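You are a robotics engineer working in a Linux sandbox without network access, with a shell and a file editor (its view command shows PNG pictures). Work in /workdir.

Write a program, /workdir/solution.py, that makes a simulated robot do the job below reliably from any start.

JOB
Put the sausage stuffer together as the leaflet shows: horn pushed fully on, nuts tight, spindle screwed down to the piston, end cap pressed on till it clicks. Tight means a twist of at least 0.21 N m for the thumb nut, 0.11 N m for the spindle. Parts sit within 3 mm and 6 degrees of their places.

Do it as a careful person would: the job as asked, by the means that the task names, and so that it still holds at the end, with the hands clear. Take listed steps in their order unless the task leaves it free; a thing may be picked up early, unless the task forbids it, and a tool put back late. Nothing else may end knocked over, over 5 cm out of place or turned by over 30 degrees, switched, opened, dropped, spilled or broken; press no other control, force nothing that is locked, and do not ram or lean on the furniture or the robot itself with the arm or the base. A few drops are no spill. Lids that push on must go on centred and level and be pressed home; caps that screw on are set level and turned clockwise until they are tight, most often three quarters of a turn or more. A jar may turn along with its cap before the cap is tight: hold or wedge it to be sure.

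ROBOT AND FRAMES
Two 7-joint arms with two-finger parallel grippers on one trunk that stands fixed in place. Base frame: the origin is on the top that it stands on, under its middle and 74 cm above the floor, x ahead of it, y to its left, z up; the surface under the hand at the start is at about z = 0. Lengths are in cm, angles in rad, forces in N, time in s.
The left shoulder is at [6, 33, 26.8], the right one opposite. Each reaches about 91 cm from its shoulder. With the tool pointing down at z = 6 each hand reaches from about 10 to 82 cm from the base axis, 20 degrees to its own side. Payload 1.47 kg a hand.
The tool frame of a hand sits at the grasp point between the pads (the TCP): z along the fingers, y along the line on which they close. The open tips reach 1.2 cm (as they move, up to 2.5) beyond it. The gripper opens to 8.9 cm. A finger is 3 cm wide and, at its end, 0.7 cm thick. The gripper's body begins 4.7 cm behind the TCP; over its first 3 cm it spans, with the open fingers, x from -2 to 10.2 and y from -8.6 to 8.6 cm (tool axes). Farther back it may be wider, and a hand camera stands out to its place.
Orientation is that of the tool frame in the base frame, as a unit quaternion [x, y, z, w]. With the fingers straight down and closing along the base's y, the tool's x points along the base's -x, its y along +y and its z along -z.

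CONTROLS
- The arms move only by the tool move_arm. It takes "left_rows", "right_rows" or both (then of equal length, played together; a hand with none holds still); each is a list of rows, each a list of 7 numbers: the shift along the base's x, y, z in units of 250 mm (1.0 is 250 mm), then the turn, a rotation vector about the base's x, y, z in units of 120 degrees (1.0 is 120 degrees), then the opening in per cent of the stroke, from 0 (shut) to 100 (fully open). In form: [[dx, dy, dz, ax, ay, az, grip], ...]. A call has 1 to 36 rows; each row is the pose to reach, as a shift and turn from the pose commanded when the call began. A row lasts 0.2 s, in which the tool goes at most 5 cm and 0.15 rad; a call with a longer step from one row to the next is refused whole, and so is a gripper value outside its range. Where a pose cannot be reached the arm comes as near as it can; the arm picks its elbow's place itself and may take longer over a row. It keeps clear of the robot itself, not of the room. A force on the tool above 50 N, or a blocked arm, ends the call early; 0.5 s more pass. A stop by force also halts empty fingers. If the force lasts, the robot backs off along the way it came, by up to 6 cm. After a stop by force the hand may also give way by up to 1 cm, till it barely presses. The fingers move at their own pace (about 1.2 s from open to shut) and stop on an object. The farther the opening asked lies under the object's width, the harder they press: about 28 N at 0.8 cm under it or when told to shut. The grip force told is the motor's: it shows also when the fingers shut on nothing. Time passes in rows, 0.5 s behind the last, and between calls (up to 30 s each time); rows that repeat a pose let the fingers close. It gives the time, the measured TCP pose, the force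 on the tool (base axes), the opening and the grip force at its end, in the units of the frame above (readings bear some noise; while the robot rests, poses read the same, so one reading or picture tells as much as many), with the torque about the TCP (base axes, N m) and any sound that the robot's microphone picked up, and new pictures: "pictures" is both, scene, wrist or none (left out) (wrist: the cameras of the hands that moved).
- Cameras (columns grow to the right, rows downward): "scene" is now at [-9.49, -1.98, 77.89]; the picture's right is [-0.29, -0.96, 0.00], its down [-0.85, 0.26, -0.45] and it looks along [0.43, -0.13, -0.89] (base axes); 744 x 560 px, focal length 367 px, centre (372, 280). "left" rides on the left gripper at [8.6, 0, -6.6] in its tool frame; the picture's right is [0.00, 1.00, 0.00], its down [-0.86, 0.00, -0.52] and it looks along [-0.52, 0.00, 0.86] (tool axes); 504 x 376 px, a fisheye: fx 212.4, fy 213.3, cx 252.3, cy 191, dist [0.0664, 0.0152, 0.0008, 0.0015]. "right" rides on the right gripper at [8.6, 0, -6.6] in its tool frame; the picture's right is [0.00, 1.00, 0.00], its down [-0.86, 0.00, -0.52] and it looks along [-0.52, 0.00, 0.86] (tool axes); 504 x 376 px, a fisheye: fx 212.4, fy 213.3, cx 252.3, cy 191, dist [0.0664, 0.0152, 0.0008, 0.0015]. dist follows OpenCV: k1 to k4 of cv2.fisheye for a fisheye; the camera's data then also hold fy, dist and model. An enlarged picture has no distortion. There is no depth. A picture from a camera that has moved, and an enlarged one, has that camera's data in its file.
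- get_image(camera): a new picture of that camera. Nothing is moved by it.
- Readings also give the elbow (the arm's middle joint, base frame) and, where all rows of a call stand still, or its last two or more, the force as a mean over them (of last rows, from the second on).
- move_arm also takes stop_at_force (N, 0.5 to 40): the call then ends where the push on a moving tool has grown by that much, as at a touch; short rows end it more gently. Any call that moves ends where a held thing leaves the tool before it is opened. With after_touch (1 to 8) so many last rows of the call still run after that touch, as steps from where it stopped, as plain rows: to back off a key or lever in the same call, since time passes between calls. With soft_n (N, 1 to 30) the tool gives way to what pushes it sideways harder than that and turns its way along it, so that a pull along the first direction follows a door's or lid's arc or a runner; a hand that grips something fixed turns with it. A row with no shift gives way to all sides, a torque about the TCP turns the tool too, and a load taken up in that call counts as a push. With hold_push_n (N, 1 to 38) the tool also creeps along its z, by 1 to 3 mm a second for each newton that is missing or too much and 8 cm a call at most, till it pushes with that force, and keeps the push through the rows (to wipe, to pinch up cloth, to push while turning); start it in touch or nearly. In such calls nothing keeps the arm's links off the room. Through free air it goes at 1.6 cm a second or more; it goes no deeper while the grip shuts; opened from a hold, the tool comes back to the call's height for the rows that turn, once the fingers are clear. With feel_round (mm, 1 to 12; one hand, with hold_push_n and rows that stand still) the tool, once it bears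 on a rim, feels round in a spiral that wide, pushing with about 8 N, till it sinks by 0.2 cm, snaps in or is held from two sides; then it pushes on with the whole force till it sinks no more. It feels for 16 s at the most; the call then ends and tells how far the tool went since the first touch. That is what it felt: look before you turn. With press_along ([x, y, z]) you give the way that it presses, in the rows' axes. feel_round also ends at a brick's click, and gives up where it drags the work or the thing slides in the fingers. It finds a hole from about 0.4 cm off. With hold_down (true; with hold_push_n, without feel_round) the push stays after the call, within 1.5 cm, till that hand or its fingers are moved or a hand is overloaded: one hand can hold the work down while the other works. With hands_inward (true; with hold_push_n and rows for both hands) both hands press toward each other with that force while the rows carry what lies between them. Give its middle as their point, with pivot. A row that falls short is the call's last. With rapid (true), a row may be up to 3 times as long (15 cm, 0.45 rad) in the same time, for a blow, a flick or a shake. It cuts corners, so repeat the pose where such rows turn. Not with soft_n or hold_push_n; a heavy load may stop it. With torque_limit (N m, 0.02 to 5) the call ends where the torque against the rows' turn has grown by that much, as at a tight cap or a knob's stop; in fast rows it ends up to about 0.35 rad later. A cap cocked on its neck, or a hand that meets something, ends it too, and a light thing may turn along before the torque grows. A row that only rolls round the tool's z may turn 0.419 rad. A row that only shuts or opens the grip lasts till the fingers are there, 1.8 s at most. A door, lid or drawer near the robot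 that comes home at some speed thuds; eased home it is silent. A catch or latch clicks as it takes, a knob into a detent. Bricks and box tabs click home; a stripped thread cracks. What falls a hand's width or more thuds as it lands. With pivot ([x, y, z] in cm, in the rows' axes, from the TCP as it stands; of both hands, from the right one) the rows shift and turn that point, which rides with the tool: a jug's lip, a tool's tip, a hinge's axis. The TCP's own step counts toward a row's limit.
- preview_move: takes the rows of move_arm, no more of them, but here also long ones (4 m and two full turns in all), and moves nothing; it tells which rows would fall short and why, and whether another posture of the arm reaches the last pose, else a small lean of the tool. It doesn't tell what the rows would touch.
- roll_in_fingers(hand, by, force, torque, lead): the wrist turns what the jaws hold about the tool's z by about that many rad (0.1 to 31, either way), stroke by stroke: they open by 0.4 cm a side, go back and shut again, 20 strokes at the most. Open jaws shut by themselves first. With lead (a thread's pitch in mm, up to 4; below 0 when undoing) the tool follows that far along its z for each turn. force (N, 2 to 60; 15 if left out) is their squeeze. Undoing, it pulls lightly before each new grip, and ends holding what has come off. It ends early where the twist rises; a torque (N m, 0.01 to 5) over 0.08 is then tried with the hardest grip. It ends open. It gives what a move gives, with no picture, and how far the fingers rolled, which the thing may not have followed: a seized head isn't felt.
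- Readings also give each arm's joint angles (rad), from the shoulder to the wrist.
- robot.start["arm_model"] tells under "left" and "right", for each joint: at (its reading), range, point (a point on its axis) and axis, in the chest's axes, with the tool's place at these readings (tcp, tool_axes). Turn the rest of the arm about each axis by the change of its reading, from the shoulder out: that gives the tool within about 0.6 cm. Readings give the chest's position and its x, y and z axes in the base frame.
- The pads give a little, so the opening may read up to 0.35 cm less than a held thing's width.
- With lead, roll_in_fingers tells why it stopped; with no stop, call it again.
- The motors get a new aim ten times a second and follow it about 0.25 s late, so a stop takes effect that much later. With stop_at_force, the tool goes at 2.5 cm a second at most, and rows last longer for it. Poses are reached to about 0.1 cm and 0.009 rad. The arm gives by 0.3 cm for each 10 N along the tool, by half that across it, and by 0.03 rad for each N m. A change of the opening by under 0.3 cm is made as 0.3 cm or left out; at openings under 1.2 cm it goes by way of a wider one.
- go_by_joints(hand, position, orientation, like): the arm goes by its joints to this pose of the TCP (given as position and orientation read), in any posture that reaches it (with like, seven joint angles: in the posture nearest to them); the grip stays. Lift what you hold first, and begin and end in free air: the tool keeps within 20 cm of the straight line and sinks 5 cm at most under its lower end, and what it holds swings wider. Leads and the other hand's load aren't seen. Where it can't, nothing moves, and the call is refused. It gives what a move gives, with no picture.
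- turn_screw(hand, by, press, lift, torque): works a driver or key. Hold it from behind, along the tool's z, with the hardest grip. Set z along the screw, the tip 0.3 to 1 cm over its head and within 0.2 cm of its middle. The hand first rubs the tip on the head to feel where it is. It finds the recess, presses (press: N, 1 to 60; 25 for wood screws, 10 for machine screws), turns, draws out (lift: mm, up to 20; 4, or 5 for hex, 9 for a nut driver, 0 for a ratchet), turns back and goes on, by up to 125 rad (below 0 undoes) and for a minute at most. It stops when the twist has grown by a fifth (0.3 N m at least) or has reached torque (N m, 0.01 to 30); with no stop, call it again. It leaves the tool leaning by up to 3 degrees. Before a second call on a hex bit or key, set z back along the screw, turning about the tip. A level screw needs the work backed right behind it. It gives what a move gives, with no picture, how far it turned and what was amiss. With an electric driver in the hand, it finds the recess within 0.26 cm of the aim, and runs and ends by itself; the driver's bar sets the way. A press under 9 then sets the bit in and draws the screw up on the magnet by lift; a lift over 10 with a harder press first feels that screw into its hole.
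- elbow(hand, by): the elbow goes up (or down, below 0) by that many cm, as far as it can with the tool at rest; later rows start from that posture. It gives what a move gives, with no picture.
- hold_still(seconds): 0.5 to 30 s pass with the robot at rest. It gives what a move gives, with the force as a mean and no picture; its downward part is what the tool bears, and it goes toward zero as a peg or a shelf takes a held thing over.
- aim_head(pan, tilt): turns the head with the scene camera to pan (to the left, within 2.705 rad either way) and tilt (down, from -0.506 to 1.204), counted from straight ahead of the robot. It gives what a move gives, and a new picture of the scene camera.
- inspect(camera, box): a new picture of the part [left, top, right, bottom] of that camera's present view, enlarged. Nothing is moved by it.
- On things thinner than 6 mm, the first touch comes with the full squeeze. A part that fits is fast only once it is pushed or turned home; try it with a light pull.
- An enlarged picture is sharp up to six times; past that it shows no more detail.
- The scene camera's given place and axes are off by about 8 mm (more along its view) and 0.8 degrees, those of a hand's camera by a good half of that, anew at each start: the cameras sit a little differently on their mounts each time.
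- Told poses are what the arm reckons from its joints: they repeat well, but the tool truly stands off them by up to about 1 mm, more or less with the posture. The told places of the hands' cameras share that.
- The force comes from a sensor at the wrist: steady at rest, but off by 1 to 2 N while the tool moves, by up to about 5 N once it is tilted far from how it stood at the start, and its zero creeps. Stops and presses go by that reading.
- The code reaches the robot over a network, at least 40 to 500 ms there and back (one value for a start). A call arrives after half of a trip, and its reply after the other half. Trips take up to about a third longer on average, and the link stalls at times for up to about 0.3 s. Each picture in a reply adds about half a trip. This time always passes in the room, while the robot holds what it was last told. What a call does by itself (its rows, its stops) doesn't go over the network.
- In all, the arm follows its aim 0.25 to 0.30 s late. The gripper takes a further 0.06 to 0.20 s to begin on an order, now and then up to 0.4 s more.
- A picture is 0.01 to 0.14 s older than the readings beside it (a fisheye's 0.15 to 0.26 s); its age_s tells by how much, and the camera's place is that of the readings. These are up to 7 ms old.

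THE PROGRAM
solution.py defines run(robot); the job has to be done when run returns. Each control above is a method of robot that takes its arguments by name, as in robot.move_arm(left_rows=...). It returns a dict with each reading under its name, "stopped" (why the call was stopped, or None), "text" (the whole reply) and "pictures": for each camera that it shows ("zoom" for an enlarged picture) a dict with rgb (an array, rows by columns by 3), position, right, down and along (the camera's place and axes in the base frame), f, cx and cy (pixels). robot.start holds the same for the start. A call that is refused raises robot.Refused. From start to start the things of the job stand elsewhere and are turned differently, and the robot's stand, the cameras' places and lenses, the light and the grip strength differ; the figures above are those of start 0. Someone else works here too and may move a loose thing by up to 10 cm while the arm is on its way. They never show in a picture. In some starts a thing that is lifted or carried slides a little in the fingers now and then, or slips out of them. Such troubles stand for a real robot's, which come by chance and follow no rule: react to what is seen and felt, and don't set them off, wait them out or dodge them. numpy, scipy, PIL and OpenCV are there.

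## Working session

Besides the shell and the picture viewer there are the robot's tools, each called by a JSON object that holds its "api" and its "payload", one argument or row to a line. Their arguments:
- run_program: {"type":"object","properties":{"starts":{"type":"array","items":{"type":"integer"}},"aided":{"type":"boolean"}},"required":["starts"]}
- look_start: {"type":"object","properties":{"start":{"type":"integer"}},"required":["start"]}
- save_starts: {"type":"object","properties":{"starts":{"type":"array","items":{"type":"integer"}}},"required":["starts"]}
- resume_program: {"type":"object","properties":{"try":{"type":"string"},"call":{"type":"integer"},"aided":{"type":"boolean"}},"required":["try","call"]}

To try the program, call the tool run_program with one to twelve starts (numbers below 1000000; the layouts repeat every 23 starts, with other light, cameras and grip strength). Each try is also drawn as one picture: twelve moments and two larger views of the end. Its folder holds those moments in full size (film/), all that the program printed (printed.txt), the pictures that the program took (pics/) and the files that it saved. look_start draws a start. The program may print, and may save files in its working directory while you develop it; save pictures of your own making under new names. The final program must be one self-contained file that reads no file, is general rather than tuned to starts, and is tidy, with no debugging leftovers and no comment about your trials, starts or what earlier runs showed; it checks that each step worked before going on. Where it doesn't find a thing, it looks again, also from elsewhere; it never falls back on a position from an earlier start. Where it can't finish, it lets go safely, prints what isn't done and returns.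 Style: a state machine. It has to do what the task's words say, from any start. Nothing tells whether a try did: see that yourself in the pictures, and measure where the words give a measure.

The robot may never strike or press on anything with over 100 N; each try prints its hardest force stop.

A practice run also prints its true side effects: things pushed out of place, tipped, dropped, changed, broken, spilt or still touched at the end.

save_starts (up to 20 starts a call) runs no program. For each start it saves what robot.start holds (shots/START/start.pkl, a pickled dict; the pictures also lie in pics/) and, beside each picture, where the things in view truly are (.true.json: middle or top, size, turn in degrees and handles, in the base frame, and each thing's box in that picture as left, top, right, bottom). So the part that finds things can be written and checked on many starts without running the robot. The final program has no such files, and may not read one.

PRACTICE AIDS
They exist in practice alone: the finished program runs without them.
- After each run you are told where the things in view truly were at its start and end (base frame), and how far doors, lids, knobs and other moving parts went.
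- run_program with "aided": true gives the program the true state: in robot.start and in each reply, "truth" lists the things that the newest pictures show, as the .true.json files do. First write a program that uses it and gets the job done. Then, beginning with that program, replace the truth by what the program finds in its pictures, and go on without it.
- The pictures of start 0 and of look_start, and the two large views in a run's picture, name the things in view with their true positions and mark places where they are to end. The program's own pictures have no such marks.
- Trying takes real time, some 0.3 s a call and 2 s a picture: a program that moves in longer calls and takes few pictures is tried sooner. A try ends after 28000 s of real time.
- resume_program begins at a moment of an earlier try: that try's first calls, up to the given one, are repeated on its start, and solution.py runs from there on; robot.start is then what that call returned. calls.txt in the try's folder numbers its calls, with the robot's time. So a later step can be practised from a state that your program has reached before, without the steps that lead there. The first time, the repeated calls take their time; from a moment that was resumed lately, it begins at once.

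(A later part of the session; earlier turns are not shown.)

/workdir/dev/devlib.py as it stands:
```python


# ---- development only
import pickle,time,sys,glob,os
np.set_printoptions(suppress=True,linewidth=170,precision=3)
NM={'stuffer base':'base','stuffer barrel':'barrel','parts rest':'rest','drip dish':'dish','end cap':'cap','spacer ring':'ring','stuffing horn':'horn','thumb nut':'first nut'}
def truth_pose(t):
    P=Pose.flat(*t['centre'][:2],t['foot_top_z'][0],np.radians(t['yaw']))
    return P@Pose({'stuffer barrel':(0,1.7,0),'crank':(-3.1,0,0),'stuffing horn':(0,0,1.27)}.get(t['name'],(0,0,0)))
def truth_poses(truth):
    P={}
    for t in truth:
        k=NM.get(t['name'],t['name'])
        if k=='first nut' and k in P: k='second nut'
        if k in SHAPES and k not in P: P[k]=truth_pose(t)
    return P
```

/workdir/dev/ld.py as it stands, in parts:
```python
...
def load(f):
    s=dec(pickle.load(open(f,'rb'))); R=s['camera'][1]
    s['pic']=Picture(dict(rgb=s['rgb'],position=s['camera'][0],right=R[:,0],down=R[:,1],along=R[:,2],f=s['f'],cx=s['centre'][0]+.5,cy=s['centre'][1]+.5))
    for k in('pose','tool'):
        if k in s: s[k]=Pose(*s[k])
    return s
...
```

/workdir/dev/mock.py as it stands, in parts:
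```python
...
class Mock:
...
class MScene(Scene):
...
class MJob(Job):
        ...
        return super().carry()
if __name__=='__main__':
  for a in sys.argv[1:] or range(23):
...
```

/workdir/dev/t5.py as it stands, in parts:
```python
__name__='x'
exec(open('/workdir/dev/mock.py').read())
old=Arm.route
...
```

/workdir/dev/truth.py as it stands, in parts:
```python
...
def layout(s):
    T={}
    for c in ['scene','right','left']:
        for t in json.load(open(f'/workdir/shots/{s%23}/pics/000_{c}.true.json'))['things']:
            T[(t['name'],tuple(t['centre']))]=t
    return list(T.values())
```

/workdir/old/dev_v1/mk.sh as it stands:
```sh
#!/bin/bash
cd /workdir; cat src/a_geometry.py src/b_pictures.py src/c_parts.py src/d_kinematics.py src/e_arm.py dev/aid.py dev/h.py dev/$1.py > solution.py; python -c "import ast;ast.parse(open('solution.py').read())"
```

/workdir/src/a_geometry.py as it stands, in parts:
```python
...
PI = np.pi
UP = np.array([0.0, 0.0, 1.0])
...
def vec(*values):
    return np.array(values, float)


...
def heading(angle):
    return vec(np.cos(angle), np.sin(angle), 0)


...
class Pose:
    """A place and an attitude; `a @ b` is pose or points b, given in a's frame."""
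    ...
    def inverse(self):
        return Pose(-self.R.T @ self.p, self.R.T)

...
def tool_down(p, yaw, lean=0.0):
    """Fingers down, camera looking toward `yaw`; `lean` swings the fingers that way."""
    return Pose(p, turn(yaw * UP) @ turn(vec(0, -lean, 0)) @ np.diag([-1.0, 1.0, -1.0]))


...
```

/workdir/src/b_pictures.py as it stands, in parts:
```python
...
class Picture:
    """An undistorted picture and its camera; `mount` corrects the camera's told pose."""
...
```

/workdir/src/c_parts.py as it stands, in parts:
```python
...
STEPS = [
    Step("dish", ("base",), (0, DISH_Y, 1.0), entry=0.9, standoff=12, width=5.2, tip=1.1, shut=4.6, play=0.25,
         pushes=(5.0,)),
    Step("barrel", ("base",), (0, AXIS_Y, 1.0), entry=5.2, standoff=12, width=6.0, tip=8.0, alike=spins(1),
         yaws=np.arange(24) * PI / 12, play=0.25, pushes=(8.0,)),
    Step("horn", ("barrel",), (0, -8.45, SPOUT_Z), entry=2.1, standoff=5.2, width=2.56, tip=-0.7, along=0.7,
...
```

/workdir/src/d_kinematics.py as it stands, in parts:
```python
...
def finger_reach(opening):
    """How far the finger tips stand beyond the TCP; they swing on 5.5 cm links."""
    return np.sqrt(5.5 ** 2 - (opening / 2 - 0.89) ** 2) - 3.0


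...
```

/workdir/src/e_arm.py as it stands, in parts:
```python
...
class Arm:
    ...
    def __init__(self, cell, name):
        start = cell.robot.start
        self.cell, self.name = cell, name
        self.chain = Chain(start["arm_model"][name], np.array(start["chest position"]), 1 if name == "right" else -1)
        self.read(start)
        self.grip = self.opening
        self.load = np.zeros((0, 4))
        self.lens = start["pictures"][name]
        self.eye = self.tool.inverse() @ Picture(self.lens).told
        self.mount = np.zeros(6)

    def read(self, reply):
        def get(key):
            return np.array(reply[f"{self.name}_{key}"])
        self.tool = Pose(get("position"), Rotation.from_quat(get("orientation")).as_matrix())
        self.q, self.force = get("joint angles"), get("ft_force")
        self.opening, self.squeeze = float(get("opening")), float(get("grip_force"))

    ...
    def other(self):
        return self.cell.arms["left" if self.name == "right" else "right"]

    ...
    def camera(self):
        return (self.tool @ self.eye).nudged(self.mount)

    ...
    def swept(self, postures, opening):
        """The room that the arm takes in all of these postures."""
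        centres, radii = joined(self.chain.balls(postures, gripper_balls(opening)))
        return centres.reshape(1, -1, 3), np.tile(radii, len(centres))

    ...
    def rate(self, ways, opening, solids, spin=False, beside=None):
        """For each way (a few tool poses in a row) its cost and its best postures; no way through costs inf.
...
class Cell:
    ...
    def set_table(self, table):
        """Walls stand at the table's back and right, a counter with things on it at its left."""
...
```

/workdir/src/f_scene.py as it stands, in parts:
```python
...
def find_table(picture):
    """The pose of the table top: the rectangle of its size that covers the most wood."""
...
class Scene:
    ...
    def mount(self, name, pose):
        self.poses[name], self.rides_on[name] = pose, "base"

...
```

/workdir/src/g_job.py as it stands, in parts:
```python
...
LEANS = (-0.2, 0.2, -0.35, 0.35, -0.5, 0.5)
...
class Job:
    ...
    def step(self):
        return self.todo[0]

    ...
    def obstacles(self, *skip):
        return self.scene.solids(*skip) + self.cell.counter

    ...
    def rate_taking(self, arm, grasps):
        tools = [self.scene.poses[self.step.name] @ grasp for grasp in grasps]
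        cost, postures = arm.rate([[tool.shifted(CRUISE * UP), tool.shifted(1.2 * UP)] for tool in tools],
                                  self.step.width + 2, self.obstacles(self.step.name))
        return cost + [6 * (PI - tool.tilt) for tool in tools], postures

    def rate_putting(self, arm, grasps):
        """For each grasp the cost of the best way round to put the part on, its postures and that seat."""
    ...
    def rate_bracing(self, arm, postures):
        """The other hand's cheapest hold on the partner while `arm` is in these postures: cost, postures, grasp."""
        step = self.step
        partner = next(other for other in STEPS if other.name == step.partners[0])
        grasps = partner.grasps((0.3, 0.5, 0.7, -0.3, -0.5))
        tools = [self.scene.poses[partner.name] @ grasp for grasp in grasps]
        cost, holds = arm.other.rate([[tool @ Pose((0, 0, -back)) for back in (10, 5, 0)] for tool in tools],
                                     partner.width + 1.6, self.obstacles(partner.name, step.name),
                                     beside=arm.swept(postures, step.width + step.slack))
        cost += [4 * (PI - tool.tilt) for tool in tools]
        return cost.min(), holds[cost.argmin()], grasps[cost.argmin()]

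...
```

View /workdir/pics/layouts.png

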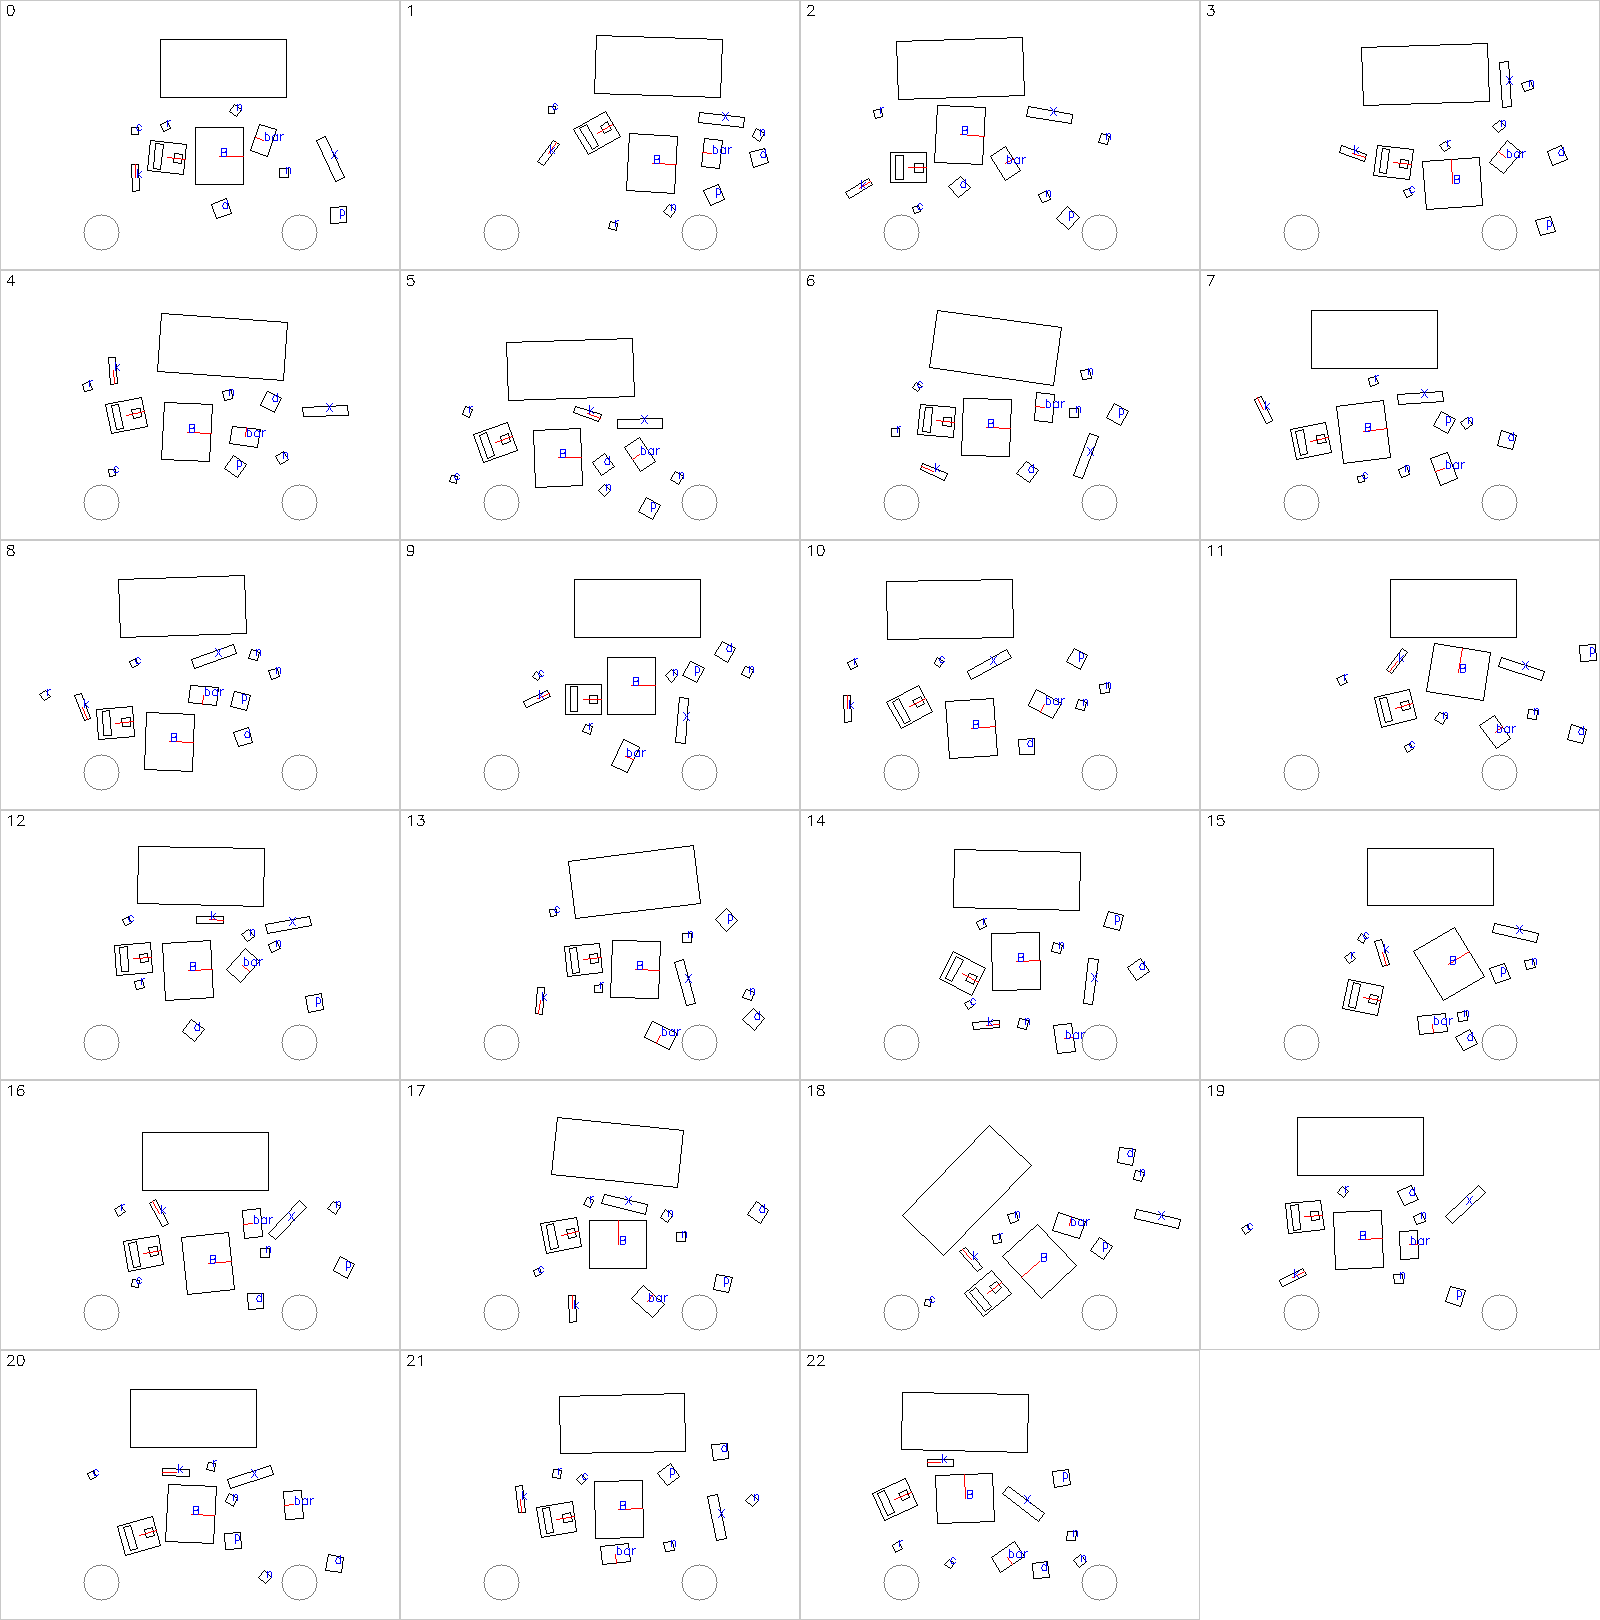

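```bash
cd /workdir; python - <<'EOF'
def sub(f,a,b):
    s=open(f).read(); assert s.count(a)==1,(f,a,s.count(a)); open(f,'w').write(s.replace(a,b,1))
g='src/g_job.py'; c='src/c_parts.py'; e='src/e_arm.py'
sub(g,"""        partner = next(other for other in STEPS if other.name == step.partners[0])
        grasps = partner.grasps((0.3, 0.5, 0.7, -0.3, -0.5))
        tools = [self.scene.poses[partner.name] @ grasp for grasp in grasps]
        cost, holds = arm.other.rate([[tool @ Pose((0, 0, -back)) for back in (10, 5, 0)] for tool in tools],
                                     partner.width + 1.6, self.obstacles(partner.name, step.name),
                                     beside=arm.swept(postures, step.width + step.slack))
""","""        grasps = [tool_down(2.9 * heading(side) + 10 * UP, side + PI * (lean > 0), lean) @ Pose((0, 0, -finger_reach(0)))
                  for side in np.radians(np.arange(15, 166, 15)) for lean in (0.2, 0.4, 0.6, 0.8, -0.3, -0.5, -0.7)]
        tools = [self.scene.poses["barrel"] @ grasp for grasp in grasps]
        cost, holds = arm.other.rate([[tool @ Pose((0, 0, -back)) for back in (8, 4, 0)] for tool in tools],
                                     0, self.obstacles("barrel", step.name),
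                                     beside=arm.swept(postures, step.width + step.slack))
""")
EOF
cat > dev/t2.py <<'EOF'
exec(open('/workdir/dev/mock.py').read().split("if __name__")[0])
for n in map(int,sys.argv[1:]):
    r=Mock(n); j=MJob(r); j.scene=MScene(j.cell); r.width=lambda:j.step.width
    j.cell.set_table(find_table(Picture(r.start['pictures']['scene']))); j.scene.poses=P=truth_poses(layout(n))
    for s in STEPS[:2]: j.scene.mount(s.name,j.scene.poses['base']@Pose(s.seat))
    j.todo=STEPS[2:]; G=j.step.grasps((0,)+LEANS); L=np.repeat((0,)+LEANS,5)
    print(n,end=' | ')
    for arm in j.cell.arms.values():
        a=j.rate_taking(arm,G)[0]; b,q,_=j.rate_putting(arm,G)
        h=np.array([j.rate_bracing(arm,q[i])[0] if np.isfinite(b[i]) and (i%5==0 or np.isfinite(a[i])) else np.inf for i in range(len(G))])
        i=np.argmin(a+b+h); k=np.argmin(b+h)
        print(arm.name,f'direct {a[i]:.0f}+{b[i]:.0f}+{h[i]:.0f} lean {L[i]}',f' relay {b[k]:.0f}+{h[k]:.0f} lean {L[k]}',np.isfinite(h[::5])*1,end=' | ')
    print(flush=True)
EOF
export OMP_NUM_THREADS=1; (timeout 280 python dev/t2.py 0 1 2 3 4 5 6 7 8 9 10 11 > /tmp/a.txt &  timeout 280 python dev/t2.py 12 13 14 15 16 17 18 19 20 21 22 > /tmp/b.txt; wait); cat /tmp/a.txt /tmp/b.txt
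```

```text
0 | left direct 8+2+4 lean -0.2  relay 0+3 lean 0.0 [1 1 1 1 1 0 1] | right direct 4+4+2 lean 0.5  relay 1+3 lean 0.0 [1 1 1 1 1 0 1] | 
1 | left direct 7+2+3 lean -0.2  relay 0+2 lean 0.0 [1 1 1 1 1 0 1] | right direct 8+3+3 lean -0.2  relay 3+3 lean -0.2 [1 1 1 1 1 0 1] | 
2 | left direct 6+3+4 lean -0.2  relay 2+3 lean 0.0 [1 1 1 1 1 0 1] | right direct inf+0+2 lean 0.0  relay 0+2 lean 0.0 [1 1 1 1 1 0 1] | 
3 | left direct inf+1+inf lean 0.0  relay 1+inf lean 0.0 [0 0 0 0 0 0 0] | right direct 5+4+2 lean 0.5  relay 4+2 lean 0.35 [1 1 1 1 1 0 1] | 
4 | left direct 6+3+3 lean -0.2  relay 2+2 lean 0.0 [1 1 1 1 1 0 1] | right direct 7+3+2 lean 0.35  relay 0+3 lean 0.0 [1 1 1 1 1 0 1] | 
5 | left direct 7+5+3 lean -0.2  relay 5+3 lean -0.2 [1 1 0 1 1 0 1] | right direct inf+1+2 lean 0.0  relay 1+2 lean 0.0 [1 1 1 1 1 0 1] | 
6 | left direct 7+2+3 lean -0.2  relay 1+3 lean 0.0 [1 1 1 1 1 0 1] | right direct 5+6+2 lean 0.5  relay 0+3 lean 0.0 [1 1 1 1 1 0 1] | 
7 | left direct 6+3+3 lean -0.2  relay 2+3 lean 0.0 [1 1 1 1 1 0 1] | right direct inf+0+3 lean 0.0  relay 0+3 lean 0.0 [1 1 1 1 1 0 1] | 
8 | left direct 9+3+3 lean -0.2  relay 3+3 lean -0.2 [1 1 1 1 1 0 1] | right direct inf+11+4 lean 0.0  relay 3+6 lean -0.35 [1 1 1 1 0 0 0] | 
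9 | left direct 5+4+2 lean 0.5  relay 0+3 lean 0.0 [1 1 1 1 1 0 1] | right direct 6+5+2 lean 0.5  relay 2+3 lean 0.0 [1 1 1 1 1 0 1] | 
10 | left direct 9+4+3 lean -0.2  relay 4+3 lean -0.2 [1 1 1 1 0 0 0] | right direct inf+5+2 lean 0.0  relay 3+3 lean -0.2 [1 1 1 1 0 0 1] | 
11 | left direct inf+1+inf lean 0.0  relay 14+3 lean 0.35 [0 0 0 0 1 0 0] | right direct 4+5+2 lean 0.5  relay 2+3 lean 0.0 [1 1 1 1 1 0 1] | 
12 | left direct 9+3+2 lean 0.35  relay 1+3 lean 0.0 [1 1 1 1 1 0 1] | right direct 8+3+2 lean 0.35  relay 0+3 lean 0.0 [1 1 1 1 1 0 1] | 
13 | left direct 4+4+2 lean 0.5  relay 0+3 lean 0.0 [1 1 1 1 1 0 1] | right direct 4+4+2 lean 0.5  relay 1+3 lean 0.0 [1 1 1 1 1 0 1] | 
14 | left direct 8+2+4 lean -0.2  relay 0+3 lean 0.0 [1 1 1 1 1 0 1] | right direct 4+4+2 lean 0.5  relay 1+3 lean 0.0 [1 1 1 1 1 0 1] | 
15 | left direct 9+2+5 lean -0.2  relay 1+4 lean 0.0 [1 1 1 1 1 0 1] | right direct 6+2+3 lean -0.2  relay 2+3 lean -0.2 [1 1 1 1 1 0 0] | 
16 | left direct 8+5+6 lean -0.35  relay 6+3 lean -0.2 [1 1 1 1 1 0 0] | right direct 6+6+3 lean -0.2  relay 6+3 lean -0.2 [1 1 1 1 0 0 0] | 
17 | left direct 12+3+15 lean -0.35  relay 3+15 lean -0.35 [0 0 0 1 0 0 0] | right direct 5+4+2 lean 0.5  relay 1+3 lean 0.0 [1 1 1 1 1 0 1] | 
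18 | left direct inf+1+12 lean 0.0  relay 1+12 lean 0.0 [1 1 1 1 1 0 1] | right direct inf+2+inf lean 0.0  relay 2+inf lean 0.0 [0 0 0 0 0 0 0] | 
19 | left direct 4+5+1 lean 0.5  relay 2+3 lean 0.0 [1 1 1 1 1 0 1] | right direct inf+0+2 lean 0.0  relay 0+2 lean 0.0 [1 1 1 1 1 0 1] | 
20 | left direct inf+1+3 lean 0.0  relay 1+3 lean 0.0 [1 1 1 1 1 0 1] | right direct 7+2+3 lean -0.2  relay 0+3 lean 0.0 [1 1 1 1 1 0 1] | 
21 | left direct 8+2+4 lean -0.2  relay 0+3 lean 0.0 [1 1 1 1 1 0 1] | right direct 8+3+2 lean 0.35  relay 0+3 lean 0.0 [1 1 1 1 1 0 1] | 
22 | left direct inf+1+inf lean 0.0  relay 1+inf lean 0.0 [0 0 0 0 0 0 0] | right direct inf+1+2 lean 0.0  relay 1+2 lean 0.0 [1 1 1 1 1 0 1] | 
```

```bash
cd /workdir; cat > dev/t1.py <<'EOF'
exec(open('/workdir/dev/ld.py').read())
for f in ('runs/023_start1/p0106.pkl','runs/023_start4/p0108.pkl','runs/022_start4/p0131.pkl'):
    s=load(f); p=s['pic']; col=p.smooth[:,252].sum(1); v=250+np.argmax(np.diff(col[250:])[:200]) if 0 else None
    col=p.smooth[:,60].sum(1); v=250+np.argmax(np.diff(col[250:]))
    ray=s['tool'].R.T@p.camera.R@np.r_[(vec(60,v)-p.centre)/p.f,1]; eye=s['tool'].inverse()@p.camera.p
    print(v,eye,np.degrees(np.arctan2(ray[2],-ray[0])),'z at x=2.2',eye[2]+ray[2]*(2.2-eye[0])/ray[0])
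EOF
python dev/t1.py
```

```text
359 [ 9.092 -0.179 -7.366] 22.425778251517116 z at x=2.2 -4.521964768666433
372 [ 9.188 -0.158 -7.413] 22.42219974239808 z at x=2.2 -4.529030514001592
378 [ 9.159 -0.173 -7.442] 22.507569391698503 z at x=2.2 -4.55820327385442
```

```bash
cd /workdir; cat > dev/t1.py <<'EOF'
exec(open('/workdir/dev/ld.py').read())
for d in sorted(glob.glob('runs/02[23]*')):
    c=pickle.load(open(sorted(glob.glob(d+'/ck*'))[-1],'rb'))
    for h,a in c['arms'].items(): print(d,h,a['mount'][:3],np.degrees(a['mount'][3:]),a['eye'][1])
EOF
python dev/t1.py
```

```text
runs/022_start4 left [-0.163 -0.051 -0.839] [0.352 0.226 0.042] [ 8.66   0.024 -6.72 ]
runs/022_start4 right [ 0.286 -0.006  0.201] [0.071 0.169 0.046] [ 8.7    0.014 -6.65 ]
runs/023_start0 left [-0.104  0.328  0.452] [-0.097 -0.228 -0.122] [ 8.62 -0.03 -6.7 ]
runs/023_start0 right [ 0.242 -0.015 -0.362] [-0.196  0.219  0.101] [ 8.6   -0.033 -6.62 ]
runs/023_start1 left [ 0.317 -0.666  0.286] [-0.446 -0.282 -0.297] [ 8.68  0.03 -6.73]
runs/023_start1 right [-0.173  0.032 -0.803] [0.021 0.025 0.048] [ 8.684  0.003 -6.635]
runs/023_start4 left [-0.148 -0.074 -0.823] [0.332 0.212 0.079] [ 8.66   0.024 -6.72 ]
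runs/023_start4 right [ 0.277 -0.011  0.187] [0.068 0.206 0.033] [ 8.7    0.014 -6.65 ]
```

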